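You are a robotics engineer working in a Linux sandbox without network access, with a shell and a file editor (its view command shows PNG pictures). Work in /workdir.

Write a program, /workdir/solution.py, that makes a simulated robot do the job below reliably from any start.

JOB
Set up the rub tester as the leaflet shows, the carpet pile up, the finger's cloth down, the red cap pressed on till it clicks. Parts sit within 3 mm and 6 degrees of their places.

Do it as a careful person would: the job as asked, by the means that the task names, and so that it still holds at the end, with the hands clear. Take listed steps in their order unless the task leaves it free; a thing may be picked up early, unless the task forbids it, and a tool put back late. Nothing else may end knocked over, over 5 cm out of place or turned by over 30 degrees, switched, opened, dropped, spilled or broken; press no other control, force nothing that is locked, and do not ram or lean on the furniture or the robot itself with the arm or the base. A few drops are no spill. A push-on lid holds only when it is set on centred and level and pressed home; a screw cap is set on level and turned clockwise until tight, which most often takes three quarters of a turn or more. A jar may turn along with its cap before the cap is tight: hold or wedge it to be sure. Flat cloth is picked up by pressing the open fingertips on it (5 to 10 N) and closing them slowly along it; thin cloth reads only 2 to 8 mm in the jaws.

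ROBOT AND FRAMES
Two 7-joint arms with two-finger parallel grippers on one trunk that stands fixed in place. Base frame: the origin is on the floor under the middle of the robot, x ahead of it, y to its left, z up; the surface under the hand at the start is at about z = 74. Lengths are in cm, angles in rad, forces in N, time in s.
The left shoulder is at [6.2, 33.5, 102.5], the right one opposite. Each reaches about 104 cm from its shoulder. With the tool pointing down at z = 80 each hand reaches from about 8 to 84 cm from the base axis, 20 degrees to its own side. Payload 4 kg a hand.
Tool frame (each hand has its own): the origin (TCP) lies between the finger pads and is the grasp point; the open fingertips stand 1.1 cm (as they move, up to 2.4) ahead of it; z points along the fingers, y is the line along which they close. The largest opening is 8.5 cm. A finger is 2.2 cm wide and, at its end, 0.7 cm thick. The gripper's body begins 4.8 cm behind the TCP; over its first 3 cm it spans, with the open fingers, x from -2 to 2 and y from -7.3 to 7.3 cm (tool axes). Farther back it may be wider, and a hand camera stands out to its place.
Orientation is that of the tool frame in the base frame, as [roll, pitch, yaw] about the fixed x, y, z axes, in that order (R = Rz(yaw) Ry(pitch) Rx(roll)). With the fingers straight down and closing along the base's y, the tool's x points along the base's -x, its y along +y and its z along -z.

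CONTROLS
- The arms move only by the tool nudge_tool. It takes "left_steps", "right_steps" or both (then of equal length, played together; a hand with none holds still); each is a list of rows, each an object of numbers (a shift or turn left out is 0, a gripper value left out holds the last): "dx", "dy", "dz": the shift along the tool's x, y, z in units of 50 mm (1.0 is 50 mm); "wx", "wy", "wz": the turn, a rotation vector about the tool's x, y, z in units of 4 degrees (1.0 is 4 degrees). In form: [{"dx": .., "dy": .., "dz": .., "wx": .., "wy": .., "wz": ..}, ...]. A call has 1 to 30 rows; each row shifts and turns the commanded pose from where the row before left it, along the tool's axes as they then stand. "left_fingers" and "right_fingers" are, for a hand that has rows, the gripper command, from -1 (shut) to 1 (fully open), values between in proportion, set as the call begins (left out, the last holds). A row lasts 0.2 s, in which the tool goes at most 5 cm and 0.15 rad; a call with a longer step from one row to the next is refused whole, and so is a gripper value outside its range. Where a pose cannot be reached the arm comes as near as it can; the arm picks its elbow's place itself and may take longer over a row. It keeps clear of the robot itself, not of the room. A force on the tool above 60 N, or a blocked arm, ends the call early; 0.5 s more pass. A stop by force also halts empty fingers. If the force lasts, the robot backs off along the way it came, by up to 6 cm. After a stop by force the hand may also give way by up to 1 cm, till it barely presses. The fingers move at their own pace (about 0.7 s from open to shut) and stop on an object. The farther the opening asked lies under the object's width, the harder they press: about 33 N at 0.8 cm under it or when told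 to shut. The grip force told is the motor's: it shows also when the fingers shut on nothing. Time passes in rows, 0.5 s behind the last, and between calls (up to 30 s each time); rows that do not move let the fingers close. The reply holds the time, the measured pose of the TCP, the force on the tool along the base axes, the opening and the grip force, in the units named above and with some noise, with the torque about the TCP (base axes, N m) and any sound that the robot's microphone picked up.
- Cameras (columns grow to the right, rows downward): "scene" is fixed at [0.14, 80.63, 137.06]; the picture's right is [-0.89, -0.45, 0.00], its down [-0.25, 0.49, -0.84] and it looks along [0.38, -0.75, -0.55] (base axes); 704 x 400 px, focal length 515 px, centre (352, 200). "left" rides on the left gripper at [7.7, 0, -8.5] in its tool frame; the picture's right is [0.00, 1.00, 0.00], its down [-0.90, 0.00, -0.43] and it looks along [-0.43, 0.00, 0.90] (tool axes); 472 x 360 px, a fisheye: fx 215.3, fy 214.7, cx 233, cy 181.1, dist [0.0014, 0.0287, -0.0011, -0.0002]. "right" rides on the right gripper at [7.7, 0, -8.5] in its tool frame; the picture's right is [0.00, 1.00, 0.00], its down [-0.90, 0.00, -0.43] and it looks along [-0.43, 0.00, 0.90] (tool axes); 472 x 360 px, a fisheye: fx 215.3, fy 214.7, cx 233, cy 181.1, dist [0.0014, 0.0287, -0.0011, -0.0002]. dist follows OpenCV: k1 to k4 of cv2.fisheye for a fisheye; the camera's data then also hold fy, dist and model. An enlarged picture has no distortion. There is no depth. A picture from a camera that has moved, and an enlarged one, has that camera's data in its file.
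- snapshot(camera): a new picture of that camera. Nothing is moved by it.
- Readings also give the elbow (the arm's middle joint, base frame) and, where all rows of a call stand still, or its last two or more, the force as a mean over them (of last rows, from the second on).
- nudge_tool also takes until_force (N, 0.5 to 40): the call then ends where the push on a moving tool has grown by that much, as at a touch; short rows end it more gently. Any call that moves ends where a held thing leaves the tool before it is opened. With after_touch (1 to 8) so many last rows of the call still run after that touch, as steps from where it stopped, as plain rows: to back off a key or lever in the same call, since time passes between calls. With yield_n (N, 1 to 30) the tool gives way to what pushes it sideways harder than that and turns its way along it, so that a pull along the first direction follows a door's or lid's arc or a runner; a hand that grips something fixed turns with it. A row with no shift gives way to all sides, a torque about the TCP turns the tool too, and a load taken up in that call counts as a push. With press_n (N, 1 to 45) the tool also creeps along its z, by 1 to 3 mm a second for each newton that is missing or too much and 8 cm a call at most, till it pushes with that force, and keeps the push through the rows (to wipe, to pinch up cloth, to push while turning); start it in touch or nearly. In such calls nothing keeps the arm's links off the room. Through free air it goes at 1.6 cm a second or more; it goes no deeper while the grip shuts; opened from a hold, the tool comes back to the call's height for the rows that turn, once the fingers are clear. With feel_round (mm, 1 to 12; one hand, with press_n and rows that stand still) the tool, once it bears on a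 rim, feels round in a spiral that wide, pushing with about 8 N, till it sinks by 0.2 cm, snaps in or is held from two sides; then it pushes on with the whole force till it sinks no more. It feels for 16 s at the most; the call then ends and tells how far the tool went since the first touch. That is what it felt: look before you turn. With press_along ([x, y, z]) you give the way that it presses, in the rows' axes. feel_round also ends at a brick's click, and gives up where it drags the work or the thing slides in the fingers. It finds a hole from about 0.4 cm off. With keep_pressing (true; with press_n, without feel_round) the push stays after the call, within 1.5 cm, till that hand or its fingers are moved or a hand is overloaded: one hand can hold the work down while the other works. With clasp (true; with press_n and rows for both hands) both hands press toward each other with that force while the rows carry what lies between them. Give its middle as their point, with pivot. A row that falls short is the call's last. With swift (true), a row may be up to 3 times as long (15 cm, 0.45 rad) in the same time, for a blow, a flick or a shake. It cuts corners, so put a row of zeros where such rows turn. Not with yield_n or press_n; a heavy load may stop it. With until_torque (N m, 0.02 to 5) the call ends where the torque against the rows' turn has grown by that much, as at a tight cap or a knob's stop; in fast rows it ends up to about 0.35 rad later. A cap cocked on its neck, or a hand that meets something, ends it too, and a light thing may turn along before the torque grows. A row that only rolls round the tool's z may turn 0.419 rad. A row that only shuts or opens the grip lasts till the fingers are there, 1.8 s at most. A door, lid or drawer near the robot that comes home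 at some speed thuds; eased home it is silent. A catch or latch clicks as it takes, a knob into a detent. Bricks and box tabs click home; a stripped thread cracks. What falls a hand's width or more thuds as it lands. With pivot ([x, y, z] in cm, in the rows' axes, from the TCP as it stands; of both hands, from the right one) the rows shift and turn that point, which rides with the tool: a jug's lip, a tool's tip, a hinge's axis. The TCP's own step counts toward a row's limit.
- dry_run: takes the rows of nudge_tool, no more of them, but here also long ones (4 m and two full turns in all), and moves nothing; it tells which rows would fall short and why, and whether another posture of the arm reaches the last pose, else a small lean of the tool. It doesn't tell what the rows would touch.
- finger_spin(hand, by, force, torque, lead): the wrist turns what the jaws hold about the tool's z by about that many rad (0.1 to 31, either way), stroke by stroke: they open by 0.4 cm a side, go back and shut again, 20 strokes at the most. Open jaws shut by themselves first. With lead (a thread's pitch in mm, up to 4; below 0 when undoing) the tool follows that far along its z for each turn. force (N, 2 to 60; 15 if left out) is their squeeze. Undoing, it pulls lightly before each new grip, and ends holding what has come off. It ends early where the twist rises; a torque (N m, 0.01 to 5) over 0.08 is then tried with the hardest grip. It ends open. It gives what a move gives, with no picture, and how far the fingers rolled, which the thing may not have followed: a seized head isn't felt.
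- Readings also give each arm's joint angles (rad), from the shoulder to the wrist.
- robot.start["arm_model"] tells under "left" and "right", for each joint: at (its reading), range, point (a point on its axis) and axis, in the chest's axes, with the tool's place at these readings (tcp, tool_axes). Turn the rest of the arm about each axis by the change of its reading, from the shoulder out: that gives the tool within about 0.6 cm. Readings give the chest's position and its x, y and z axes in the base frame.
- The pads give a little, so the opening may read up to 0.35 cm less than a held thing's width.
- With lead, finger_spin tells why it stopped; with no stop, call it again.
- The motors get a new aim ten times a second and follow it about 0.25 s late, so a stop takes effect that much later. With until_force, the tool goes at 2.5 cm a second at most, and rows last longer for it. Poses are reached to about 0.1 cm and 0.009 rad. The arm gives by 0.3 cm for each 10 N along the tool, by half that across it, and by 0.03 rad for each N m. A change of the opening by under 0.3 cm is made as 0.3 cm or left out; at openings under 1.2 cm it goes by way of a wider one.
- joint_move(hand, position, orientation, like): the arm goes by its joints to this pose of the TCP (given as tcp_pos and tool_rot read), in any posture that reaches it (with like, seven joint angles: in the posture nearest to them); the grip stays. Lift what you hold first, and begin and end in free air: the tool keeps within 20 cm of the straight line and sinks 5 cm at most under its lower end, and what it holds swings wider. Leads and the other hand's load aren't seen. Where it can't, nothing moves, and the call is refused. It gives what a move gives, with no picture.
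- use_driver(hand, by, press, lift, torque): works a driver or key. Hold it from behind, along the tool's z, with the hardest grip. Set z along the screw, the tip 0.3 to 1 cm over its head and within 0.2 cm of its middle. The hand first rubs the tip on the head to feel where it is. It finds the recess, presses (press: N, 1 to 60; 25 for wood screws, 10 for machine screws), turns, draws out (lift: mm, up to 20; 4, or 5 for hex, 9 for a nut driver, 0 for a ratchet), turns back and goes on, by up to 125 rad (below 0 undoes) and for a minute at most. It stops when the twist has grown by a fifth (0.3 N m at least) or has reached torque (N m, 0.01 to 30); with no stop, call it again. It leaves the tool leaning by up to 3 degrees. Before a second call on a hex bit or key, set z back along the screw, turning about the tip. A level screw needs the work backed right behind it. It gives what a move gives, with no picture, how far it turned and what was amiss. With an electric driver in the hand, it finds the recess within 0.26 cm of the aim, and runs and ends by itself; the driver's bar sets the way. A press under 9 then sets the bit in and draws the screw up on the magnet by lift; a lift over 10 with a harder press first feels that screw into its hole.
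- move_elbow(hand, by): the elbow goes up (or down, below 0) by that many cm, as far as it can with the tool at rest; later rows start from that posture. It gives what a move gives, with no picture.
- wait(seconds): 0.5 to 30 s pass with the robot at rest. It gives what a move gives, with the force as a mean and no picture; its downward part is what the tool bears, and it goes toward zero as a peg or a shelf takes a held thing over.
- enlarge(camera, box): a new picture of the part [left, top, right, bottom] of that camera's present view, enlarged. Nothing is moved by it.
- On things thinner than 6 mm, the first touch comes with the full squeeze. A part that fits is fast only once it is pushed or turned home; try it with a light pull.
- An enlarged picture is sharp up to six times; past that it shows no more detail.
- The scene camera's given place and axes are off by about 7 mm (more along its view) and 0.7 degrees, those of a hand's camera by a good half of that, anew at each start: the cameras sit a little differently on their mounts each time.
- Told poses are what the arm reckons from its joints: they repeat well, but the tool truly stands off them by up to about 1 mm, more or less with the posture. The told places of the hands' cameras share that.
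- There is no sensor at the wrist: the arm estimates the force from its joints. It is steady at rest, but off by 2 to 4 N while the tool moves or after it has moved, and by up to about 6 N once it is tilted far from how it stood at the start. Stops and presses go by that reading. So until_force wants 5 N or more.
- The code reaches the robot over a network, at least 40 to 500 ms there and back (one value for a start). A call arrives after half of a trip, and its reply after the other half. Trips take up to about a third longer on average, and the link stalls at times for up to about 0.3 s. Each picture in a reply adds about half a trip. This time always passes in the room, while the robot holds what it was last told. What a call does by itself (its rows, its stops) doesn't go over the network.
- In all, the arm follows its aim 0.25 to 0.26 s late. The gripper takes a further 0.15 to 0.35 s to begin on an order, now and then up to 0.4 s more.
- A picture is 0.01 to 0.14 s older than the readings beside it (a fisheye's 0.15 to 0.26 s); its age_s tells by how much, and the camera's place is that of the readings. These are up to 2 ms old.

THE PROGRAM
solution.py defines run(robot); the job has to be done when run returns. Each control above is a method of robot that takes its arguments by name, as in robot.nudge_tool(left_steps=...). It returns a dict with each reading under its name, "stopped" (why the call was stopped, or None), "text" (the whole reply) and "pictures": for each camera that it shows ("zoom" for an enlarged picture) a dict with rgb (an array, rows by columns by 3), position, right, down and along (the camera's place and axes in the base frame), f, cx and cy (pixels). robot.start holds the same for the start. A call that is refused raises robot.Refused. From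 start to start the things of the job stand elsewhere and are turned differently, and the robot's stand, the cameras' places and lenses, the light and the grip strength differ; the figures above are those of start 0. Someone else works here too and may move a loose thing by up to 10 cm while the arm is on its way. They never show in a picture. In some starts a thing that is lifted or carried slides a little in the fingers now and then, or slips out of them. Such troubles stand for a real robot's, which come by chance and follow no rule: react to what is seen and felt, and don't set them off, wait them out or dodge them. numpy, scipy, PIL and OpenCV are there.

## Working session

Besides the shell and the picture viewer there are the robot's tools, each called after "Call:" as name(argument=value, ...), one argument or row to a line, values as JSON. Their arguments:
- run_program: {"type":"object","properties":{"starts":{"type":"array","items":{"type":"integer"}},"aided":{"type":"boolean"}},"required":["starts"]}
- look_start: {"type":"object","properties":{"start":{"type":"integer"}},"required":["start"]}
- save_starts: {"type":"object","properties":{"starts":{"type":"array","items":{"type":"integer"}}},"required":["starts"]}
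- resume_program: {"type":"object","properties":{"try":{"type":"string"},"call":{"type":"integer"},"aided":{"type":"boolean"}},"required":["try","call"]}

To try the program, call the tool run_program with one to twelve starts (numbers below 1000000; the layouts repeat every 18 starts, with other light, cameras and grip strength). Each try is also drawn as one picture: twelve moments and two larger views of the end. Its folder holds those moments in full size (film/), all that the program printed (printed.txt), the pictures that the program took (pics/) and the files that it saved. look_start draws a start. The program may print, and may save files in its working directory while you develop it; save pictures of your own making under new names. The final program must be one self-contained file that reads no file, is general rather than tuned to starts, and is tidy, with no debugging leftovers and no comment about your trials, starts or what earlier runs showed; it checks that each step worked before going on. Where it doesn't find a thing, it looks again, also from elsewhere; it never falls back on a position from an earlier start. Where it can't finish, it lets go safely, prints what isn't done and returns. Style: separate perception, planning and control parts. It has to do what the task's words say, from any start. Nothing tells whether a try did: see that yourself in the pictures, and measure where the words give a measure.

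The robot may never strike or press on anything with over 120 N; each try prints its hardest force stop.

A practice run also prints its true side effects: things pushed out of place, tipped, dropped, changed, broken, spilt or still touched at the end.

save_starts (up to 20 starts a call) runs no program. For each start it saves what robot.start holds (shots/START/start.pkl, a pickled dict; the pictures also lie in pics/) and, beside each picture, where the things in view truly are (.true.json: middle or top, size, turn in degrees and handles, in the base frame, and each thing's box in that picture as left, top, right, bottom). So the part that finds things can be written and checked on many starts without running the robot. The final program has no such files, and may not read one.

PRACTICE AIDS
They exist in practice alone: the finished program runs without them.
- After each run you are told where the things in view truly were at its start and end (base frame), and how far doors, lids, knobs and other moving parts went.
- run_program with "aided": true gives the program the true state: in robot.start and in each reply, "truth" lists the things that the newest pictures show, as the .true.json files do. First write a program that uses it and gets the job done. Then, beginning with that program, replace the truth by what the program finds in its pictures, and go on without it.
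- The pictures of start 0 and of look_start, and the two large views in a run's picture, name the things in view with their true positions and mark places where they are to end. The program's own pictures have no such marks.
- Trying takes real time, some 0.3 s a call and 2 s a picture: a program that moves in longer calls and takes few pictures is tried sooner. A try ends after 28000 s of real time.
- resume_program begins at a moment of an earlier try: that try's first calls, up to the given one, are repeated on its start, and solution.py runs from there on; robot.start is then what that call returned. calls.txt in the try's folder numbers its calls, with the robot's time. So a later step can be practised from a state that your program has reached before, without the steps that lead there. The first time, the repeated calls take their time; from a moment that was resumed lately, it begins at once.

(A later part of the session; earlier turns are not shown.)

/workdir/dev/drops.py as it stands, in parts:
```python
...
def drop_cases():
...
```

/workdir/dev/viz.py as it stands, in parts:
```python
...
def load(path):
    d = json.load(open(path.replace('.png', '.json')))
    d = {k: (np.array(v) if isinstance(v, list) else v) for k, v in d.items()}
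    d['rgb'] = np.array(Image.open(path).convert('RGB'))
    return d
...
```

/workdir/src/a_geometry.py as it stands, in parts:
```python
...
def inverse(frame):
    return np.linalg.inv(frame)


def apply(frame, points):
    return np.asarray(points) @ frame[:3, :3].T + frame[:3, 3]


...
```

```bash
cd /workdir && cat src/d_planning.py
```

```text
# ======================================================================================
# Planning
# ======================================================================================

DOWN = pose(turn=np.pi * Y)
FULL_OPENING = 8.5


def hovering(place, yaw):
    """The tool pointing down at a place; at a yaw of 0 its camera is toward the robot."""
    return pose(place, yaw * Z) @ DOWN


def at_height(frame, z):
    return shifted(frame, (z - frame[2, 3]) * Z)


class Reach:
    """What an arm can reach, and the ways by which it gets there."""

    def __init__(self, shoulder):
        self.shoulder = shoulder

    def bearing(self, tool):
        return np.arctan2(*(tool[:2, 3] - self.shoulder[:2])[::-1])

    def winding(self, tool):
        """The tool's yaw against the arm's bearing, which the last joint has to make up."""
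        twist = Rotation.from_matrix((tool @ DOWN)[:3, :3]).as_quat()
        return (2 * np.arctan2(twist[2], twist[3]) - self.bearing(tool) - 0.2) % (2 * np.pi)

    def allows(self, tool):
        wrist = np.linalg.norm(apply(tool, -31 * Z) - self.shoulder)
        return 25 < wrist < 72 and 0.55 < self.winding(tool) < 5.7

    def line(self, start, goal, step):
        """Poses along a straight line, turning the way that the wrist's range allows."""
        spin = (self.winding(goal) + self.bearing(goal)
                - self.winding(start) - self.bearing(start))
        lean = turn_of(inverse(start) @ pose(turn=-spin * Z) @ goal)
        way = goal[:3, 3] - start[:3, 3]
        count = int(1 + max(np.linalg.norm(way) / step, (abs(spin) + np.linalg.norm(lean)) / 0.13))
        poses = []
        for share in np.arange(1, count + 1) / count:
            poses.append(pose(turn=share * spin * Z) @ start @ pose(turn=share * lean))
            poses[-1][:3, 3] = start[:3, 3] + share * way
        return poses


@dataclass
class Transfer:
    """A way to take a part, and where to set it."""
    part: Part
    start: np.ndarray   # the part's pose
    target: np.ndarray  # the pose it is to have
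    grasp: np.ndarray   # the tool's pose in the part's frame
    opening: float      # with which the jaws come down
    cost: float


class Scene:
    """Where the tester stands, and where each part was last seen."""

    def __init__(self, tester):
        self.bodies = {"tester": tester}
        self.fitted = ["tester"]

    @property
    def origin(self):
        return self.bodies["tester"].frame

    @property
    def bench_z(self):
        return self.origin[2, 3]

    def others(self, name):
        return [body for other, body in self.bodies.items() if other != name]

    def obstacles(self, name):
        return self.others(name) + [Body(LEAFLET, self.origin)]

    def move_tester(self, frame):
        """Puts the tester at a better known pose, with all that is fitted to it."""
        change = frame @ inverse(self.origin)
        for name in self.fitted:
            self.bodies[name] = Body(self.bodies[name].shape, change @ self.bodies[name].frame)

    def place_of(self, part):
        """The part's pose in the leaflet."""
        return self.origin @ pose((part.seat[0], 0, part.seat[1]))

    def seat_of(self, part):
        """The part's pose on its carrier as that now lies, given the play in the pins."""
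        seat, carrier = self.place_of(part), self.bodies[part.carrier].frame
        if part is ARM:
            pin = apply(carrier, CRANK_PIN * X)
            way = apply(self.origin, POST_X * X) - pin
            turned = pose((*pin[:2], seat[2, 3]), np.arctan2(way[1], way[0]) * Z)
            return turned @ pose(-SMALL_HOLE * X)
        spots = dict(cap=SMALL_HOLE * X, finger=BIG_HOLE * X, weight=7.0 * Z)
        if part.name in spots:
            seat[:2, 3] = apply(carrier, spots[part.name])[:2]
        return seat

    def is_in_place(self, part):
        """Whether the part was last seen where the leaflet has it."""
        body, seat = self.bodies[part.name], self.seat_of(part)
        return any(Body(part.shape, frame).offset(Body(part.shape, seat)) < 0.3
                   for frame in likenesses(part, body.frame))

    def passage(self, name, points, path, margin=1.5):
        """The path at the heights of a string drawn taut over all that these points pass."""
        cell, corner = 0.5, np.array([0, -60])
        tops = np.full((240, 300), self.bench_z + 0.5, np.float32)

        def cells(spots):
            return tuple(np.clip((spots[:, :2] - corner) / cell, 0, [239, 299]).astype(int).T)

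        for skin in (body.skin() for body in self.obstacles(name)):
            np.maximum.at(tops, cells(skin), skin[:, 2])
        tops = cv2.dilate(tops, cv2.getStructuringElement(cv2.MORPH_ELLIPSE, (11, 11)))
        needs = [tool[2, 3] + margin + (tops[cells(swept)] - swept[:, 2]).max()
                 for tool in path for swept in [apply(tool, points)]]
        index = np.arange(len(path))
        chords = [np.interp(index, (i, k), (needs[i], needs[k]), left=0, right=0)
                  for i, k in itertools.combinations(index, 2)]
        return list(map(at_height, path, np.max(chords, axis=0)))


def likenesses(part, frame):
    """The poses in which a part looks as it does in this one."""
    return [frame @ pose(turn=2 * np.pi * k / part.likes * Z) for k in range(part.likes)]


def grasp_on(part, axes, offset, poses):
    """The tool's pose on the part, with the fingertips just clear of what it stands on."""
    tip = fingertip(part.width)
    grasp = pose((offset, 0, part.hold)) @ axes @ pose((0.5 - tip) * Z)
    for up in (frame[2, :3] for frame in poses):
        tips = apply(grasp, [(-1.1, 0, tip), (1.1, 0, tip)]) @ up
        grasp = shifted(grasp, max(0, (part.shape.skin() @ up).min() + 0.17 - tips.min()) * up)
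    return grasp


def transfers(reach, part, frame, targets):
    """The transfers that an arm can reach, whatever may be in their way."""
    length = np.ptp(part.shape.corners()[:, 0])
    offsets = [0] if part.shape.round else within(length / 6, 1.0)
    for side, pitch in itertools.product((0, np.pi), np.radians(np.arange(-120, 121, 15))):
        axes = pose(turn=side * Z) @ DOWN @ pose(turn=pitch * Y)
        for start, target in itertools.product(likenesses(part, frame), targets):
            leans = [tilt_between(end @ axes, DOWN) for end in (start, target)]
            if max(leans) > 1.1 or abs((start @ axes)[2, 1]) > 0.3:
                continue
            windings = [reach.winding(end @ axes) for end in (start, target)]
            cost = 3 * np.square(leans).sum() + sum(leans) + 0.05 * abs(np.subtract(*windings))
            for offset in offsets:
                grasp = grasp_on(part, axes, offset, (start, target))
                if all(reach.allows(shifted(end @ grasp, up * Z))
                       for end in (start, target) for up in (0, 7)):
                    yield Transfer(part, start, target, grasp, min(part.width + 2.2, FULL_OPENING),
                                   cost + 0.4 * abs(offset) - 0.03 * windings[1])


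def clearance(tool, opening, bodies, bench_z):
    """The least gap between the gripper and these bodies as it comes down to a pose."""
    gaps = [np.inf]
    for shape in (gripper_shape(round(opening, 1)), CAMERA):
        if Body(shape, tool).skin()[:, 2].min() < bench_z + 0.1:
            return 0.0
        near = [body for body in bodies if body.distance(tool[None, :3, 3])[0] < 16]
        gaps += [Body(shape, shifted(tool, up * Z)).gap(body) for up in (0, 3) for body in near]
    return min(gaps)


def plan_transfer(scene, reach, part, targets):
    """The best transfer of a part to one of the targets, or None."""
    best, obstacles = None, scene.obstacles(part.name)
    options = transfers(reach, part, scene.bodies[part.name].frame, targets)
    for option in sorted(options, key=lambda transfer: transfer.cost)[:150]:
        if best and option.cost >= best.cost:
            break
        take, put = option.start @ option.grasp, option.target @ option.grasp
        for opening, cost in ((option.opening, option.cost), (part.width + 0.9, option.cost + 0.5)):
            gap = clearance(take, opening, obstacles, scene.bench_z)
            cost += 3 * max(0, 0.9 - gap)
            if (gap > 0.15 and (not best or cost < best.cost)
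                    and clearance(take, opening, [Body(part.shape, option.start)], -np.inf) > 0.1
                    and clearance(put, part.width + 0.8, obstacles, scene.bench_z) > 0.05):
                best = replace(option, opening=opening, cost=cost)
    return best
```

```bash
cd /workdir && cat src/e_control.py; cat dev/wrap.py dev/build.sh
```

```text
# ======================================================================================
# Control
# ======================================================================================

class Setback(Exception):
    """A step didn't go as planned."""


class Hand:
    """One arm with its gripper and camera."""

    def __init__(self, robot, side):
        self.robot, self.side = robot, side
        shoulder = robot.start["arm_model"][side]["point"][1]
        self.reach = Reach(np.add(robot.start["chest position"], shoulder))
        self._read(robot.start)
        self.camera = Camera(robot.start["pictures"][side], self.tool)

    def _read(self, reply):
        turn = Rotation.from_euler("xyz", reply[f"{self.side}_tool_rot"]).as_rotvec()
        self.tool = pose(reply[f"{self.side}_tcp_pos"], turn)
        self.opening = reply[f"{self.side}_opening"]
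        self.force = np.array(reply[f"{self.side}_wrist_force"])
        self.resting = False
        return reply

    def play(self, poses, opening=None, **options):
        """Goes through poses until they end or it is stopped, and returns the last reply."""
        rows = []
        for last, here in zip([self.tool] + poses, poses):
            change = inverse(last) @ here
            values = np.r_[change[:3, 3] / 5, np.degrees(turn_of(change)) / 4]
            rows.append(dict(zip(("dx", "dy", "dz", "wx", "wy", "wz"), map(float, values))))
        if opening is not None:
            options[f"{self.side}_fingers"] = float(np.clip(2 * opening / FULL_OPENING - 1, -1, 1))
        for first in range(0, len(rows), 30):
            options[f"{self.side}_steps"] = rows[first:first + 30]
            reply = self._read(self.robot.nudge_tool(**options))
            if reply["stopped"]:
                break
        return reply

    def move(self, *goals, step=3.0, **options):
        """Goes straight from pose to pose through free air."""
        reply = self.play([here for start, goal in zip((self.tool,) + goals, goals)
                           for here in self.reach.line(start, goal, step)], **options)
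        if reply["stopped"]:
            raise Setback(reply["stopped"])

    def unwind(self, goal):
        """Goes to a pose by its joints, into the posture with the elbow up and the wrist free."""
        roll = {"left": -1.5, "right": 1.5}[self.side]
        angles = Rotation.from_matrix(goal[:3, :3]).as_euler("xyz")
        self._read(self.robot.joint_move(
            hand=self.side, position=goal[:3, 3].tolist(), orientation=angles.tolist(),
            like=[0.0, 0.2, 0.0, 1.7, 0.0, 1.3, roll]))

    def feel(self, goal, force, step=0.3):
        """Goes slowly toward a pose, and tells whether a touch stopped it."""
        reply = self.play(self.reach.line(self.tool, goal, step), until_force=force)
        self.rest()
        return bool(reply["stopped"])

    def travel(self, goal, **options):
        """Rises to the goal's height, then goes across to it."""
        if self.tool[2, 3] < goal[2, 3] - 0.3:
            self.move(at_height(self.tool, goal[2, 3]), step=2.0)
        self.move(goal, **options)

    def settle(self, goal):
        """Takes out what friction in the joints leaves of a move's error."""
        for _ in range(4):
            self.rest()
            error = inverse(self.tool) @ goal
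            if np.linalg.norm(error[:2, 3]) < 0.035 and np.linalg.norm(turn_of(error)) < 0.004:
                break
            self.move(goal, step=0.5)

    def jaws(self, opening):
        self.play([self.tool] * 4, opening=opening)
        self.rest()

    def rest(self):
        """Waits until the tool and the fingers stand still."""
        for _ in range(4):
            if self.resting:
                break
            before = np.r_[self.tool[:3, 3], self.opening / 3]
            self._read(self.robot.wait(seconds=0.5))
            self.resting = np.linalg.norm(np.r_[self.tool[:3, 3], self.opening / 3] - before) < 0.04

    def enlarge(self, boxes):
        self.rest()
        return [Picture(self.robot.enlarge(camera=self.side, box=box)["pictures"]["zoom"],
                        self.camera, self.tool, self.opening) for box in boxes]

    def look(self, *bodies, margin=1.0):
        """Enlarged pictures of these bodies and what is right around them."""
        self.rest()
        points = np.concatenate([body.skin()[::3] + margin * way
                                 for body in bodies for way in around(4)])
        return self.enlarge(self.camera.boxes(self.tool, points))


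class Job:
    """Finds the parts and fits them to the tester, one after the other."""

    BENCH_Z = 74.0
    SURE = 0.65

    def __init__(self, robot):
        self.left, self.right = Hand(robot, "left"), Hand(robot, "right")
        self.scene = None

    def run(self):
        self.right.unwind(hovering((35, -38, 110), -np.pi / 2))
        self.left.unwind(hovering((44, 34, 106), -np.pi / 2))
        pictures = self.survey(-np.pi / 2)
        self.find_tester(pictures)
        pictures += self.calibrate(pictures)
        self.find_parts(PARTS, pictures)
        for part in PARTS:
            for _ in range(3):
                try:
                    if part.name not in self.scene.bodies:
                        raise Setback("not seen")
                    self.install(part)
                    break
                except Setback as setback:
                    note("SETBACK", part.name, setback, self.left.tool[:3, 3])
                    self.left.jaws(FULL_OPENING)
                    self.scene.bodies.pop(part.name, None)
                    self.find_parts([part], self.survey(-np.pi / 2))
            else:
                raise Setback(part.name)
        self.left.travel(at_height(self.left.tool, self.scene.bench_z + 25))

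    # ---- looking ----

    def survey(self, yaw):
        pictures = []
        for y in (34, 10, -14):
            self.left.travel(hovering((44, y, self.BENCH_Z + 25), yaw), opening=FULL_OPENING)
            pictures += self.left.enlarge([[60, 10, 260, 210], [206, 10, 406, 210]])
        return pictures

    def find_tester(self, pictures):
        learn_bench_tint(pictures, bench_grid((36, 48), (-10, 40), self.BENCH_Z, 1).reshape(-1, 3))
        rest = pose(-TESTER.corners().mean(axis=0) * [1, 1, 0])
        grid = bench_grid((40, 80), (-15, 45), self.BENCH_Z + BED_Z, 0.5)
        tester, _ = find("tester", TESTER, [rest], pictures, grid, self.BENCH_Z)
        self.scene = Scene(fit_mount(tester, pictures, lift=0)[0])

    def calibrate(self, pictures):
        """Finds how the camera sits on the hand, from the tester's look and its height."""
        hand, scene = self.left, self.scene
        yaw = yaw_of(scene.origin)
        hand.travel(hovering(apply(scene.origin, (13, 0, 15)), yaw))
        views = hand.look(scene.bodies["tester"])
        tester, _ = fit_mount(scene.bodies["tester"], pictures + views, lift=0)

        over_bed = hovering(apply(tester.frame, (BED_X, 0, BED_Z + fingertip(2.0))), yaw)
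        hand.move(at_height(over_bed, hand.tool[2, 3]), opening=2.0)
        hand.move(shifted(over_bed, 2 * Z))
        if not hand.feel(shifted(over_bed, -2 * Z), force=6, step=0.2):
            raise Setback("the tester's bed isn't where it was seen")
        error = (hand.tool[2, 3] - over_bed[2, 3]) * Z
        tester = shift_mount(hand.camera, hand.tool, tester, error)

        hand.travel(hovering(apply(tester.frame, (12, 0, 15)), yaw + np.pi), opening=FULL_OPENING)
        opposite = hand.look(tester)
        seen, _ = track(tester, opposite, pose(tester.middle()), (2, 2, 0, 0, 0, 0),
                        (0.2, 0.2, 0.1, 0, 0, 0.01))
        tester = shift_mount(hand.camera, views[0].tool, tester,
                             (seen.middle() - tester.middle()) * [0.5, 0.5, 0])
        tester, support = fit_mount(tester, pictures + views + opposite, lift=0)
        scene.move_tester(tester.frame)
        note("calibrated", error[2], support, tester.frame[:3, 3], np.degrees(yaw_of(tester.frame)), hand.camera.mount[:3, 3])
        return views + opposite

    def find_parts(self, parts, pictures):
        scene = self.scene
        x, y = scene.origin[:2, 3]
        for part in sorted(parts, key=lambda part: part in (BLOCK, FRAME, FINGER)):
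            top = min(part.shape.corners()[:, 2].max(), 2 * part.hold + 0.3, 5.2)
            grid = bench_grid((x - 33, x + 7), (y - 50, y + 25), scene.bench_z + top, 0.25)
            body, support = find(part.name, part.shape, [np.eye(4)], pictures, grid,
                                 scene.bench_z, scene.others(part.name))
            note("found", part.name, support, body and body.frame[:3, 3])
            if support > self.SURE:
                scene.bodies[part.name] = body

    def check(self, hand, part):
        """Looks whether a part lies where it was last seen; tells how far off it is."""
        body = self.scene.bodies[part.name]
        pictures = hand.look(body)
        turn = 0 if part.shape.round else 0.1
        seen, support = track(body, pictures, pose(body.middle()), (0.8, 0.8, 0, 0, 0, turn),
                              (0.2, 0.2, 0.05, 0, 0, turn / 2), self.scene.others(part.name))
        note("check", part.name, support, seen.frame[:3, 3], seen.offset(body))
        if support < self.SURE:
            raise Setback(f"the {part.name} isn't where it was seen")
        self.scene.bodies[part.name] = seen
        return seen.offset(body)

    def check_held(self, hand, part, held):
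        """Measures the tester, the carrier and the held part in the same pictures."""
        scene = self.scene
        body = Body(part.shape, hand.tool @ held)
        pictures = hand.look(body, scene.bodies["tester"])
        seen, support = track(body, pictures, hand.tool @ pose(2 * Z), (1.0, 0, 1.0, 0, 0.2, 0),
                              (0.2, 0.1, 0.05, 0.005, 0.02, 0.02), scene.others(part.name))
        scene.bodies[part.name] = seen
        change = inverse(hand.tool) @ seen.frame @ inverse(held)
        note("held", part.name, support, (inverse(hand.tool) @ seen.frame)[:3, 3] - held[:3, 3], turn_of(change), hand.opening)
        self.check_tester(pictures, part.carrier)
        if support < 0.5:
            raise Setback(f"the {part.name} isn't in the hand as it was taken")
        return inverse(hand.tool) @ seen.frame

    def check_tester(self, pictures, name):
        scene = self.scene
        tester, support = refine(scene.bodies["tester"], pictures, (0.1, 0.1, 0.03, 0, 0, 0.003),
                                 scene.others("tester"), reach=5)
        note("  tester", support, tester.middle() - scene.bodies["tester"].middle())
        scene.move_tester(tester.frame)
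        if name != "tester":
            before = scene.bodies[name]
            scene.bodies[name], support = refine(before, pictures, (0.1, 0.1, 0.03, 0, 0, 0.03), scene.others(name))
            local = inverse(scene.origin) @ scene.bodies[name].frame
            note("  carrier", name, support, local[:3, 3], turn_of(local))

    # ---- handling ----

    def clear_height(self, tool):
        """The tool's pose raised so that its fingertips pass over whatever stands there."""
        tops = [body.skin()[:, 2].max() for body in self.scene.bodies.values()]
        return at_height(tool, max(tops) + 4.0)

    def install(self, part):
        hand, scene = self.left, self.scene
        transfer = self.take(hand, part)
        held = self.carry(hand, part, transfer)
        self.insert(hand, part, held)
        hand.jaws(part.width + 0.8)
        hand.move(shifted(hand.tool, 3 * Z), step=1.0)
        hand.travel(self.clear_height(hand.tool), opening=FULL_OPENING)
        scene.fitted.append(part.name)
        scene.bodies[part.name] = Body(part.shape, scene.seat_of(part))
        pictures = hand.look(scene.bodies[part.name], scene.bodies["tester"])
        self.check_tester(pictures, part.name)
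        note("in place", part.name, scene.is_in_place(part))

    def take(self, hand, part):
        scene = self.scene
        for _ in range(3):
            transfer = plan_transfer(scene, hand.reach, part, [scene.seat_of(part)])
            if transfer is None:
                raise Setback(f"no grasp on the {part.name}")
            note("plan", part.name, transfer.grasp[:3, 3], transfer.opening, transfer.cost)
            hand.travel(self.clear_height(transfer.start @ transfer.grasp), opening=transfer.opening)
            if self.check(hand, part) < 0.5:
                break
        likeness = inverse(scene.bodies[part.name].frame) @ min(
            likenesses(part, scene.bodies[part.name].frame),
            key=lambda frame: np.abs(frame - transfer.start)[:3, :3].sum())
        top = scene.bodies[part.name].skin()[:, 2].max()
        tool = scene.bodies[part.name].frame @ likeness @ transfer.grasp
        hand.move(at_height(tool, top + 3.5))
        self.check(hand, part)
        frame = scene.bodies[part.name].frame @ likeness
        frame = shifted(frame, (scene.bench_z - Body(part.shape, frame).skin()[:, 2].min()) * Z)
        tool = frame @ transfer.grasp
        if hand.feel(tool, force=8, step=0.5):
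            raise Setback("the fingers met something")
        hand.settle(tool)
        hand.jaws(part.width - 1.0)
        note("grip", hand.opening, hand.tool[:3, 3] - tool[:3, 3], hand.force)
        if abs(hand.opening - part.width + 0.15) > 0.4:
            raise Setback(f"the jaws missed the {part.name}")
        held = inverse(hand.tool) @ frame
        held[1, 3] = 0
        return replace(transfer, grasp=inverse(held))

    def carry(self, hand, part, transfer):
        scene, held = self.scene, inverse(transfer.grasp)
        goal = transfer.target @ transfer.grasp
        points = np.concatenate([apply(held, part.shape.skin()),
                                 gripper_shape(part.width).skin(), CAMERA.skin()])
        path = [hand.tool] + hand.reach.line(hand.tool, at_height(goal, hand.tool[2, 3]), 2.0)
        lifted, *onward = scene.passage(part.name, points, path)
        hand.move(lifted, step=1.5)
        hand.move(*onward, step=2.5)
        return held

    def insert(self, hand, part, held):
        scene = self.scene
        for above in (1.2, 0.5):
            hand.move(shifted(scene.seat_of(part) @ inverse(held), (part.entry + above) * Z), step=1.0)
            held = self.check_held(hand, part, held)
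        goal = scene.seat_of(part) @ inverse(held)
        hand.settle(shifted(goal, (part.entry + 0.3) * Z))
        note("aligned", hand.tool[:3, 3] - goal[:3, 3], hand.force)
        touched = hand.feel(shifted(goal, -0.6 * Z), force=25 if part is CAP else 10, step=0.25)
        note("down", touched, hand.tool[:3, 3] - goal[:3, 3], hand.force)
        self.check_held(hand, part, held)


def run(robot):
    try:
        Job(robot).run()
    except Setback as setback:
        print("Not done:", setback)

import pickle as _pickle, time as _time
_LOG = []
def note(*things):
    def f(t):
        if isinstance(t, np.ndarray): return '[' + ' '.join(f'{v:.3f}' if abs(t).max() < 0.06 else f'{v:.2f}' for v in t.ravel()) + ']'
        if isinstance(t, (float, np.floating)): return f'{t:.2f}'
        return str(t)
    line = f'#{len(_LOG)-1} ' + ' '.join(map(f, things))
    with open('notes.txt', 'a') as o: o.write(line + '\n')
class _Log:
    def __init__(s, robot):
        s.robot = robot; s.start = robot.start; s.Refused = robot.Refused; s.log = _LOG; s.log.append(('start', {}, s.slim(robot.start)))
    @staticmethod
    def slim(r):
        r = dict(r); r['pictures'] = {c: {k: v for k, v in p.items() if k != 'rgb'} for c, p in r['pictures'].items()}; return r
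    def __getattr__(s, n):
        f = getattr(s.robot, n)
        def g(**k):
            try: r = f(**k)
            except s.Refused as e:
                s.log.append((n, k, {'refused': str(e), 'pictures': {}})); note('REFUSED', e); raise
            s.log.append((n, k, s.slim(r)))
            odd = [l for l in r['text'].split('\n') if not l.startswith(('clock', 'left_', 'right_', 'chest', 'taken', 'left joints', 'right joints')) and 'times; it has' not in l and 'changed by as much' not in l]
            if odd: note('TEXT', ' | '.join(odd)[:400])
            return r
        return g
_run = run
def run(robot):
    robot = _Log(robot); t = _time.process_time()
    try: _run(robot)
    except Exception:
        import traceback; note('CRASH', traceback.format_exc()[-900:]); print('CRASH')
    finally:
        note('cpu', _time.process_time() - t); _pickle.dump(robot.log, open('log.pkl', 'wb'))

# record of the fits, for replay
_FITS = []
_Picture_init = Picture.__init__
_COUNT = [0]
def _init(s, data, camera, tool, opening):
    _Picture_init(s, data, camera, tool, opening); s.index = len(_LOG) - 1; s.opening = opening
Picture.__init__ = _init
def _name(shape):
    return 'tester' if shape is TESTER else next((p.name for p in PARTS if p.shape is shape), None)
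_note = note
_PICS = []
_enlarge = Hand.enlarge
def _enl(s, boxes):
    _PICS[:] = _enlarge(s, boxes); return list(_PICS)
Hand.enlarge = _enl
_JOB = []
_job_init = Job.__init__
def _ji(s, robot): _job_init(s, robot); _JOB.append(s)
Job.__init__ = _ji
def note(*things):
    _note(*things)
    if _JOB and _JOB[0].scene is not None and _PICS:
        _FITS.append(dict(call=len(_LOG) - 1, what=' '.join(str(t) for t in things[:2] if isinstance(t, str)), mount=_PICS[0].camera.mount.copy(), tint=_PICS[0].camera.bench_tint, pics=[(p.index, p.tool, p.opening) for p in _PICS],
                          bodies={n: b.frame.copy() for n, b in _JOB[0].scene.bodies.items()}))
        _pickle.dump(_FITS, open('fits.pkl', 'wb'))
#!/bin/bash
cd /workdir && cat src/*.py dev/wrap.py "$@" > solution.py && python3 -c "import solution"
```

```bash
cd /workdir && cat dev/lib.py dev/show.py dev/drops.py dev/h_dropdata.py; ls runs; nproc; free -g
```

```text
import glob, pickle, json, sys, os
from PIL import Image
for f in sorted(glob.glob('/workdir/src/*.py')):
    exec(compile(open(f).read(), f, 'exec'))
def tool_of(r, hand):
    T = np.eye(4); T[:3,:3] = Rotation.from_euler('xyz', r[hand+'_tool_rot']).as_matrix(); T[:3,3] = r[hand+'_tcp_pos']; return T
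def cam_of(c):
    T = np.eye(4); A = np.stack([c['right'],c['down'],c['along']],1); T[:3,:3] = Rotation.from_matrix(A).as_matrix(); T[:3,3] = c['position']; return T
def overlay(pic, mount, bodies, others=(), scale=2, reach=3):
    im = np.clip(255*(np.maximum(pic.levels-15,0)/255.)**0.7,0,255).astype(np.uint8)
    im = cv2.resize(im, None, fx=scale, fy=scale, interpolation=cv2.INTER_CUBIC)
    for b in bodies:
        m = match_edges(pic, mount, b, [o for o in list(others)+list(bodies) if o is not b], reach)
        if not len(m.points): continue
        seen = inverse(pic.tool@mount)@b.frame
        px = pic.lens.pixels(apply(seen, m.points)); ms = m.misses(mount, b.frame)
        for p, s, e in zip(px, m.strength, ms):
            col = (0,255,0) if s > .5 and abs(e) < 2 else (255,0,255) if s > .5 else (0,160,255)
            cv2.circle(im, tuple(np.round((p*scale-.5)*16).astype(int)), 18, col, -1, cv2.LINE_AA, 4)
    return im
def sheet(ims, cols, path):
    w = max(i.shape[1] for i in ims); h = max(i.shape[0] for i in ims)
    M = np.zeros((h*((len(ims)+cols-1)//cols), w*cols, 3), np.uint8)
    for i, im in enumerate(ims): M[i//cols*h:i//cols*h+im.shape[0], i%cols*w:i%cols*w+im.shape[1]] = im
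    Image.fromarray(M).save(path)
def load_log(d):
    log = pickle.load(open(d+'/log.pkl', 'rb'))
    fs = sorted(glob.glob(d+'/pics/*.png'))
    first = {f.split('_')[-1][:-4]: f for f in fs if os.path.basename(f).startswith('000')}
    rest = iter([f for f in fs if not os.path.basename(f).startswith('000')])
    for n, k, r in log:
        for c, p in r['pictures'].items():
            p['file'] = first[c] if n == 'start' else next(rest)
            p['rgb'] = np.array(Image.open(p['file']).convert('RGB'))
    return log
def pictures_of(log, hand='left'):
    out = []; camera = Camera(log[0][2]['pictures'][hand], tool_of(log[0][2], hand))
    for n, k, r in log:
        if hand+'_tcp_pos' in r: last = r
        if n in ('enlarge', 'snapshot') and k['camera'] == hand:
            c = list(r['pictures'].values())[0]
            p = Picture(c, camera, tool_of(last, hand), last[hand+'_opening']); p.file = c['file']; out.append(p)
    return out
def truth(i):
    T = {}
    for c in ('scene', 'left', 'right'):
        for t in json.load(open(f'/workdir/shots/{i%18}/pics/000_{c}.true.json'))['things']:
            for n in [p.name for p in PARTS]:
                if n in t['name']: T[n] = pose(t['centre'][:2]+[74.0], np.radians(t['yaw'])*Z)
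    return T
SHAPES = {p.name: p.shape for p in PARTS}; SHAPES['tester'] = TESTER
def note(*a): pass
def state_at(d, call, log=None):
    """pictures and bodies of the last note at or before this call"""
    log = log or load_log(d)
    f = [f for f in pickle.load(open(d+'/fits.pkl', 'rb')) if f['call'] <= call][-1]
    side = log[f['pics'][0][0]][1]['camera']
    camera = Camera(log[0][2]['pictures'][side], tool_of(log[0][2], side)); camera.mount = f['mount']; camera.bench_tint = f['tint']
    pics = [Picture(list(log[i][2]['pictures'].values())[0], camera, tool, op) for i, tool, op in f['pics']]
    return pics, {n: Body(SHAPES[n], fr) for n, fr in f['bodies'].items() if n in SHAPES}
# show.py run call [call...] : overlays of the scene model on the pictures
exec(open('/workdir/dev/lib.py').read())
d = glob.glob('/workdir/runs/'+sys.argv[1]+'*')[0] if not os.path.isdir('/workdir/runs/'+sys.argv[1]) else '/workdir/runs/'+sys.argv[1]
log = load_log(d); ims = []
scale = float(os.environ.get('S', 1.5))
for c in map(int, sys.argv[2:]):
    pics, bodies = state_at(d, c, log)
    for p in pics:
        im = overlay(p, p.camera.mount, [] if os.environ.get('RAW') else list(bodies.values()), scale=scale)
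        cv2.putText(im, str(c), (5, 20), 0, 0.7, (255, 255, 0), 2); ims.append(im)
sheet(ims, int(os.environ.get('C', 2)), '/workdir/pics/a.png')
exec(open('/workdir/dev/lib.py').read())
def drop_cases():
    out = []
    for d in sorted(glob.glob('/workdir/runs/01[123]_*')):
        if not os.path.exists(d+'/fits.pkl'): continue
        fs = [f for f in pickle.load(open(d+'/fits.pkl', 'rb')) if f['what'].startswith('views')]
        if not fs: continue
        log = load_log(d)
        for f in fs:
            name = f['what'].split()[1]
            pics, bodies = state_at(d, f['call'], log)
            t = [t for i, _, _ in f['pics'] for t in log[i][2].get('truth', []) if name in t['name']]
            if t: out.append((d[-7:], name, pics, bodies, t[-1], f))
    return out
if __name__ == '__main__':
    ims = []
    for tag, name, pics, bodies, t, f in drop_cases():
        if name not in sys.argv[1:]: continue
        c = np.array(t['centre'])
        for half in (pics[:2], pics[2:]):
            p = min(half, key=lambda p: np.linalg.norm(p.pixels(c)-236))
            k = 118/(p.scale_at(c)*(max(t['size'])/2+2))
            im = cv2.getRectSubPix(overlay(p, p.camera.mount, [], scale=k), (236, 236), tuple(map(float, p.pixels(c)*k)))
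            cv2.putText(im, tag+name, (5, 15), 0, 0.45, (255, 255, 0), 1); ims.append(im)
    sheet(ims, 6, '/workdir/pics/a.png')

_rng = np.random.default_rng(int(_time.time() * 1000) % 2**31)
def _install(self, part):
    hand, scene = self.left, self.scene
    scene.seat_of = scene.place_of
    if part in (CARPET, FRAME, BLOCK): return
    try:
        transfer = self.take(hand, part)
        held = inverse(transfer.grasp); goal = transfer.target @ transfer.grasp
        points = np.concatenate([apply(held, part.shape.skin()), gripper_shape(part.width).skin(), CAMERA.skin()])
        path = [hand.tool] + hand.reach.line(hand.tool, at_height(goal, hand.tool[2, 3]), 2.0)
        path = scene.passage(part.name, points, path)
        k = int(np.clip(len(path) * _rng.uniform(0.45, 1.0), 2, len(path) - 1))
        hand.move(path[0], step=1.5)
        if k > 3: hand.move(*path[1:k-2], step=2.5)
        hand.move(*path[max(1, k-2):k+1], step=2.5, opening=min(8.5, part.width + 1.5))
    except Setback as e:
        note('SETBACK', part.name, e)
    spot = hand.tool[:3, 3].copy()
    note('dropped', part.name, spot)
    hand.jaws(FULL_OPENING)
    scene.bodies.pop(part.name, None)
    y0 = yaw_of(scene.origin); first = len(_LOG)
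    pics = []
    for yaw, dx in ((y0, -5), (y0 + np.pi, 3)):
        tool = hovering((spot[0] + dx, spot[1], scene.bench_z + 20), yaw)
        tool = tool @ pose(2 * X)
        if not hand.reach.allows(tool): tool[0, 3] -= 6 if tool[0, 3] > 45 else -6
        hand.travel(tool)
        pics += hand.enlarge([[50, 10, 270, 230], [196, 10, 416, 230]])
    _PICS[:] = pics
    note('views', part.name)
    t = [t for e in _LOG[first:] for t in e[2].get('truth', []) if part.name in t['name']]
    if t:
        t = t[-1]; note('truth', part.name, t['centre'], t['yaw'], t['tilt'], t['foot_top_z'], 'tester', scene.origin[:2, 3])
        h = t['foot_top_z']; scene.bodies['x' + part.name] = Body(Shape().box((-t['size'][0]/2, t['size'][0]/2), (-t['size'][1]/2, t['size'][1]/2), (0, h[1]-h[0])), pose(t['centre'][:2] + [h[0]], np.radians(t['yaw']) * Z)) if t['tilt'] < 45 else Body(Shape().box((-2, 2), (-2, 2), (0, h[1]-h[0])), pose(t['centre'][:2] + [h[0]]))
Job.install = _install

PARTS = CARPET, FRAME, BLOCK, FINGER, CAP, WEIGHT, ARM
002_start0
003_start0
004_start0
005_start0
006_start0
006_start1
006_start10
006_start11
006_start2
006_start3
006_start4
006_start5
006_start6
006_start7
006_start8
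006_start9
007_start12
007_start13
007_start14
007_start15
007_start16
007_start17
008_start0
009_start0
010_start1
010_start2
010_start3
010_start4
011_start10
011_start11
011_start12
011_start13
011_start14
011_start7
011_start8
011_start9
012_start15
012_start17
012_start19
012_start20
012_start21
012_start22
013_start20
013_start29
013_start31
2
               total        used        free      shared  buff/cache   available
Mem:               3           0           3           0           0           3
Swap:              0           0           0
```

View /workdir/start0/pics/000_scene.png

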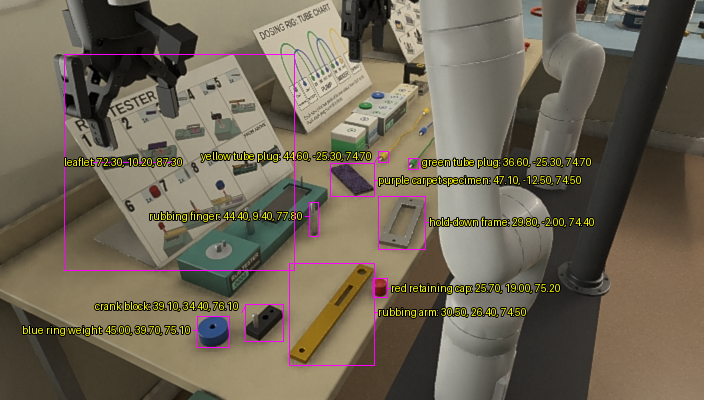

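```bash
cd /workdir && cat > dev/listdrops.py <<'EOF'
exec(open('/workdir/dev/drops.py').read().split("if __name__")[0])
cases = drop_cases()
for i,(tag, name, pics, bodies, t, f) in enumerate(cases):
    o = bodies['tester'].frame
    c = apply(inverse(o), t['centre'])
    print(i, tag, name, np.round(c,1), 'yaw', t['yaw'], 'tilt', t['tilt'], t['foot_top_z'], len(pics), pics[0].levels.shape, list(bodies))
print(cases[0][4])
EOF
python3 dev/listdrops.py | cut -c1-200
```

```text
0 start10 carpet [27.1 -1.9  5.2] yaw 63.0 tilt 33 [76.8, 81.5] 4 (472, 472, 3) ['tester', 'arm', 'cap', 'weight', 'frame', 'block', 'finger']
1 start10 frame [ 27.4 -14.9   0.5] yaw -95.0 tilt 0 [74.0, 74.9] 4 (472, 472, 3) ['tester', 'arm', 'cap', 'weight', 'block', 'finger']
2 start10 block [  0.1 -14.5   2.2] yaw 134.0 tilt 0 [74.0, 78.2] 4 (472, 472, 3) ['tester', 'arm', 'cap', 'weight', 'finger']
3 start11 carpet [ 28.5 -11.6   0.5] yaw 91.0 tilt 0 [74.0, 75.0] 4 (472, 472, 3) ['tester', 'arm', 'cap', 'weight', 'frame', 'block', 'finger']
4 start11 frame [22.6 -9.2  1.2] yaw -87.0 tilt 171 [74.0, 76.4] 4 (472, 472, 3) ['tester', 'arm', 'cap', 'weight', 'block', 'finger']
5 start11 block [  0.5 -10.6   2.1] yaw 151.0 tilt 0 [74.0, 78.2] 4 (472, 472, 3) ['tester', 'arm', 'cap', 'weight', 'finger']
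6 start12 carpet [32.9 -3.1  0.6] yaw 1.0 tilt 0 [74.0, 75.0] 4 (472, 472, 3) ['tester', 'arm', 'cap', 'weight', 'frame', 'block', 'finger']
7 start12 frame [ 31.9 -11.6   1.1] yaw 89.0 tilt 10 [74.0, 75.9] 4 (472, 472, 3) ['tester', 'arm', 'cap', 'weight', 'block', 'finger']
8 start12 block [-12.3  -2.    2.2] yaw 84.0 tilt 0 [74.0, 78.2] 4 (472, 472, 3) ['tester', 'arm', 'cap', 'weight', 'finger']
9 start13 carpet [22.2 -2.5  4. ] yaw -96.0 tilt 0 [77.5, 78.5] 4 (472, 472, 3) ['tester', 'arm', 'cap', 'weight', 'frame', 'block', 'finger']
10 start13 frame [ 26.1 -23.    0.4] yaw -82.0 tilt 0 [74.0, 74.9] 4 (472, 472, 3) ['tester', 'arm', 'cap', 'weight', 'block', 'finger']
11 start13 block [ -3.1 -13.5   1.4] yaw 146.0 tilt 90 [74.0, 76.8] 4 (472, 472, 3) ['tester', 'arm', 'cap', 'weight', 'finger']
12 start14 carpet [24.7 -2.3  4. ] yaw -99.0 tilt 4 [77.0, 78.9] 4 (472, 472, 3) ['tester', 'arm', 'cap', 'weight', 'frame', 'block', 'finger']
13 start14 frame [ 28.  -13.8   0.4] yaw -92.0 tilt 0 [74.0, 74.9] 4 (472, 472, 3) ['tester', 'arm', 'cap', 'weight', 'block', 'finger']
14 start14 block [ -9.  -13.6   2.1] yaw -38.0 tilt 0 [74.0, 78.2] 4 (472, 472, 3) ['tester', 'arm', 'cap', 'weight', 'finger']
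15 _start7 carpet [ 33.4 -12.3   0.6] yaw -57.0 tilt 0 [74.0, 75.0] 4 (472, 472, 3) ['tester', 'arm', 'cap', 'weight', 'frame', 'block', 'finger']
16 _start7 frame [ 32.7 -23.2   0.5] yaw 93.0 tilt 0 [74.0, 74.9] 4 (472, 472, 3) ['tester', 'arm', 'cap', 'weight', 'block', 'finger']
17 _start7 block [-11.7  -9.3   2.2] yaw -21.0 tilt 0 [74.0, 78.2] 4 (472, 472, 3) ['tester', 'arm', 'cap', 'weight', 'finger']
18 _start8 carpet [23.2 -7.6  1.9] yaw -90.0 tilt 38 [74.0, 77.9] 4 (472, 472, 3) ['tester', 'arm', 'cap', 'weight', 'frame', 'block', 'finger']
19 _start8 frame [ 21.8 -20.1   0.4] yaw -85.0 tilt 0 [74.0, 74.9] 4 (472, 472, 3) ['tester', 'arm', 'cap', 'weight', 'block', 'finger']
20 _start8 block [-8.1  5.   1.4] yaw -36.0 tilt 90 [74.0, 76.8] 4 (472, 472, 3) ['tester', 'arm', 'cap', 'weight', 'finger']
21 _start9 carpet [25.1 -9.3  0.6] yaw -92.0 tilt 0 [74.0, 75.0] 4 (472, 472, 3) ['tester', 'arm', 'cap', 'weight', 'frame', 'block', 'finger']
22 _start9 frame [ 29.5 -11.9   1.4] yaw -95.0 tilt 9 [74.0, 76.5] 4 (472, 472, 3) ['tester', 'arm', 'cap', 'weight', 'block', 'finger']
23 _start9 block [-15.9 -10.    2.2] yaw 26.0 tilt 0 [74.0, 78.2] 4 (472, 472, 3) ['tester', 'arm', 'cap', 'weight', 'finger']
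24 start15 finger [ 17.4 -11.3   0.8] yaw -131.0 tilt 90 [73.7, 75.9] 4 (472, 472, 3) ['tester', 'carpet', 'cap', 'weight', 'arm', 'frame', 'block']
25 start15 cap [-2.6 -5.4  6.2] yaw 164.0 tilt 0 [79.0, 81.5] 4 (472, 472, 3) ['tester', 'carpet', 'weight', 'arm', 'frame', 'block']
26 start15 weight [14.7 -7.9  1.1] yaw -97.0 tilt 0 [74.0, 76.2] 4 (472, 472, 3) ['tester', 'carpet', 'arm', 'frame', 'block']
27 start15 arm [ 9.7 -5.5  4.1] yaw -146.0 tilt 17 [75.4, 80.9] 4 (472, 472, 3) ['tester', 'carpet', 'frame', 'block']
28 start17 finger [ 28.5 -12.2   0.7] yaw 51.0 tilt 90 [74.0, 75.6] 4 (472, 472, 3) ['tester', 'carpet', 'cap', 'weight', 'arm', 'frame', 'block']
29 start17 cap [-14.3  -6.5   1.1] yaw -55.0 tilt 0 [74.0, 76.5] 4 (472, 472, 3) ['tester', 'carpet', 'weight', 'arm', 'frame', 'block']
30 start17 weight [18.  -1.3  4. ] yaw -27.0 tilt 0 [77.0, 79.2] 4 (472, 472, 3) ['tester', 'carpet', 'arm', 'frame', 'block']
31 start17 arm [ -3.1 -16.4   1.4] yaw -95.0 tilt 54 [74.0, 77.0] 4 (472, 472, 3) ['tester', 'carpet', 'frame', 'block']
32 start19 finger [15.1 -0.4  4.1] yaw -122.0 tilt 98 [76.4, 79.6] 4 (472, 472, 3) ['tester', 'carpet', 'cap', 'weight', 'arm', 'frame', 'block']
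33 start19 cap [ 6.  -8.4  1.3] yaw 4.0 tilt 87 [73.5, 76.8] 4 (472, 472, 3) ['tester', 'carpet', 'weight', 'arm', 'frame', 'block']
34 start19 weight [4.6 0.3 6.2] yaw 69.0 tilt 0 [79.0, 81.2] 4 (472, 472, 3) ['tester', 'carpet', 'arm', 'frame', 'block']
35 start19 arm [  3.4 -13.1   0.6] yaw -110.0 tilt 0 [74.0, 75.0] 4 (472, 472, 3) ['tester', 'carpet', 'frame', 'block']
36 start21 finger [20.2 -9.8  0.8] yaw 44.0 tilt 90 [73.8, 75.8] 4 (472, 472, 3) ['tester', 'carpet', 'cap', 'weight', 'arm', 'frame', 'block']
37 start21 cap [15.3 -8.7  1.4] yaw 147.0 tilt 152 [73.5, 77.2] 4 (472, 472, 3) ['tester', 'carpet', 'weight', 'arm', 'frame', 'block']
38 start21 weight [ 9.7 -4.   4.1] yaw -134.0 tilt 180 [77.0, 79.2] 4 (472, 472, 3) ['tester', 'carpet', 'arm', 'frame', 'block']
39 start21 arm [  5.3 -17.7   1.4] yaw -89.0 tilt 5 [74.0, 76.7] 4 (472, 472, 3) ['tester', 'carpet', 'frame', 'block']
40 start22 finger [ 10.6 -12.9   1.2] yaw -76.0 tilt 83 [73.7, 76.7] 4 (472, 472, 3) ['tester', 'carpet', 'cap', 'weight', 'arm', 'frame', 'block']
41 start22 cap [ 29.1 -18.3   1.2] yaw 122.0 tilt 0 [74.0, 76.5] 4 (472, 472, 3) ['tester', 'carpet', 'weight', 'arm', 'frame', 'block']
42 start22 weight [ 14.6 -13.8   2.1] yaw -71.0 tilt 0 [75.0, 77.2] 4 (472, 472, 3) ['tester', 'carpet', 'arm', 'frame', 'block']
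43 start22 arm [ 3.6 -4.   5.5] yaw -93.0 tilt 0 [79.0, 80.0] 4 (472, 472, 3) ['tester', 'carpet', 'frame', 'block']
44 start29 carpet [ 27.7 -14.8   0.5] yaw 87.0 tilt 180 [74.0, 75.0] 4 (472, 472, 3) ['tester', 'arm', 'cap', 'weight', 'frame', 'block', 'finger']
45 start29 block [ -0.5 -18.7   3. ] yaw -137.0 tilt 90 [74.0, 80.0] 4 (472, 472, 3) ['tester', 'arm', 'cap', 'weight', 'frame', 'finger']
{'name': 'purple carpet specimen', 'centre': [56.6, -0.1, 79.1], 'size': [13.0, 5.0, 1.0], 'yaw': 63.0, 'tilt': 33, 'foot_top_z': [76.8, 81.5]}
```

```bash
cd /workdir && head -30 runs/010_start4/notes.txt | cut -c1-150; python3 - <<'EOF'
import pickle
log = pickle.load(open('/workdir/runs/010_start4/log.pkl','rb'))
m = log[0][2]['arm_model']['left']
for k,v in m.items(): print(k, v)
EOF
grep -l dry_run runs/*/calls.txt
```

```text
#31 calibrated 0.07 0.95 [53.49 26.92 73.91] -90.07 [7.73 0.12 -7.90]
#31 found carpet 0.95 [38.17 11.72 73.88]
#31 found arm 0.97 [32.12 45.08 73.86]
#31 found cap 0.99 [29.05 5.52 73.84]
#31 found weight 0.94 [28.86 14.86 73.88]
#31 found frame 0.99 [40.78 -8.57 73.87]
#31 found block 0.96 [53.37 38.08 73.86]
#31 found finger 0.96 [38.44 26.42 73.92]
#31 plan carpet [-0.00 0.00 2.29] 7.20 -0.12
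#34 check carpet 0.95 [38.20 11.71 73.88] 0.05
#38 check carpet 0.88 [38.20 11.72 73.90] 0.02
#43 grip 4.99 [-0.004 0.015 -0.035] [-3.30 -1.40 -1.00]
#50 held carpet 0.93 [0.04 0.03 -0.11] [-0.000 0.006 -0.001] 4.99
#50   tester 0.84 [0.029 0.015 -0.016]
#55 held carpet 0.94 [0.61 0.05 -0.20] [0.001 -0.041 -0.018] 4.99
#55   tester 0.83 [-0.008 -0.005 -0.011]
#63 aligned [0.09 -0.01 0.81] [1.50 0.90 6.60]
#66 down True [-0.14 0.04 0.88] [-2.50 -1.00 1.40]
#68 held carpet 0.93 [0.42 -0.01 0.03] [0.000 -0.040 -0.001] 4.99
#68   tester 0.90 [-0.004 -0.001 -0.012]
#76   tester 0.94 [0.013 -0.000 0.007]
#76   carrier carpet 0.85 [20.33 -0.03 2.99] [0.000 0.000 0.001]
#76 in place carpet True
#76 plan frame [-0.00 0.00 2.12] 8.00 -0.11
#80 check frame 1.00 [40.78 -8.54 73.86] 0.03
#84 check frame 1.00 [40.79 -8.57 73.87] 0.04
#96 grip 5.80 [-0.06 -0.13 0.04] [-2.00 0.30 -1.10]
#103 held frame 0.99 [-0.002 0.021 -0.002] [-0.000 -0.003 -0.001] 5.80
#103   tester 0.86 [-0.011 0.014 0.005]
#107 held frame 1.00 [0.004 0.002 0.003] [-0.001 -0.000 -0.000] 5.80
at [-0.26093, 0.49986, 0.53721, 1.27968, -0.2508, 1.42838, -2.36178]
range [[-3.05433, 3.05433], [-2.19911, 2.19911], [-3.05433, 3.05433], [0.03491, 2.53073], [-3.05433, 3.05433], [-2.04204, 2.04204], [-3.05433, 3.05433]]
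point [[6.0, 33.0, -12.84], [5.86, 33.52, 0.0], [15.44, 36.74, 18.46], [25.6, 38.88, 36.77], [40.7, 52.92, 33.64], [48.17, 60.27, 32.14], [48.18, 60.25, 15.39]]
axis [[0.0, 0.0, -1.0], [-0.2579, 0.9662, 0.0], [0.4631, 0.1236, 0.8776], [-0.6555, 0.7142, 0.2453], [0.7043, 0.6954, -0.1425], [-0.7026, 0.7116, -0.0004], [-0.0001, -0.0007, -1.0]]
slides [False, False, False, False, False, False, False]
tcp [48.18, 60.24, 1.19]
tool_axes [[-1.0, 0.0007, 0.0001], [0.0007, 1.0, -0.0007], [-0.0001, -0.0007, -1.0]]
runs/004_start0/calls.txt
```

```bash
cd /workdir && grep dry_run runs/004_start0/calls.txt | head -3 | cut -c1-300; ls runs/004_start0; python3 - <<'EOF'
import pickle,os
p='/workdir/runs/004_start0/log.pkl'
if os.path.exists(p):
    log = pickle.load(open(p,'rb'))
    k=0
    for e in log:
        if e[0]=='dry_run':
            k+=1
            if k in (1,5,20): print(e[2])
EOF
head -c 1500 runs/004_start0/printed.txt; S=1.3 C=2 python3 dev/show.py 010_start4 50 55
```

```text
52 41.5 s dry_run
calls.txt
film
film.png
log.pkl
pics
printed.txt
solution.py
{'stopped': None, 'text': 'left hand would fall short: row 1 (row 1: joint 4 at its end (1 is at the shoulder); short by 11.1 cm and 0.384 rad; no clear posture reaches the last pose from here; it does with the tool turned by [-0.524, -0.087, 0.0] rad about the base axes)', 'left hand would fall short': 'row 1 (row 1: joint 4 at its end (1 is at the shoulder); short by 11.1 cm and 0.384 rad; no clear posture reaches the last pose from here; it does with the tool turned by [-0.524, -0.087, 0.0] rad about the base axes)', 'pictures': {}}
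right [ 37 -25 110] -> [36.91, -25.03, 109.95] [3.138, 0.0, 3.141] None 2.1 []
left [ 50  17 100] -> [50.03, 17.0, 99.97] [3.138, 0.0, -3.142] None 4.2 []
  after wait [50.02, 17.02, 99.99] [3.141, 0.0, 3.142] [0.991, 0.571, 1.073, 1.504, -0.506, 1.368, -3.025]
zoom [54 16 78] [75, 14, 375, 314] 1.02 times; it has an f, cx and cy of its own 219.8 254.2 273.9
dict_keys(['stopped', 'text', 'taken', 'pictures'])
left [58 28 92] -> [58.04, 27.96, 91.92] [-3.14, -0.004, 3.14] None 7.0 []
  after wait [58.02, 27.99, 92.04] [3.142, 0.0, -3.141] [0.639, 0.777, 1.016, 1.447, -0.668, 1.288, -2.709]
zoom [54 28 79] [162, 51, 302, 191] 2.85 times; it has an f, cx and cy of its own 613.6 239.4 441.4
left [58 18 92] -> [58.01, 17.96, 91.99] [3.138, 0.0, -3.142] None 9.3 []
  after wait [58.0, 17.99, 92.01] [-3.141, 0.0, -3.141] [0.792, 0.812, 1.005, 1.37, -0.684, 1.325, -2.911]
zoom [54 18 79] [172, 61, 292, 181] 3.42 times; it has an f, cx and cy of its own 735.6 239.9 472.3
left [58  7 92] -> [57.92, 6.95, 91.99] [3.136, 0.0, 3.141] None 11.6 []
  after wait [57.94, 7.0, 91.98] [-3.141, 0.0, 3.142] [0.962, 0.963, 1.178, 1.196, -0.866, 1.487, -3.061]
zoom [54  7 77] [132, 19, 332, 219] 1.76 times; it has an f, cx and cy of its own 378.7 238.6 391.5
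left [54  7 90] -> [54.04, 7.01, 90.0] [-3.139, 0.002, 1.571] None 16.2 []
  after wait [54.05, 6.97, 89.99] [-3.14, 0.002, 1.574] [0.939, 0.798, 0.852, 1.375, -0.607, 1.241, -1.616]
zoom [54  7 77] [132, 59, 332, 259] 1.94 times; it has an f, 
```

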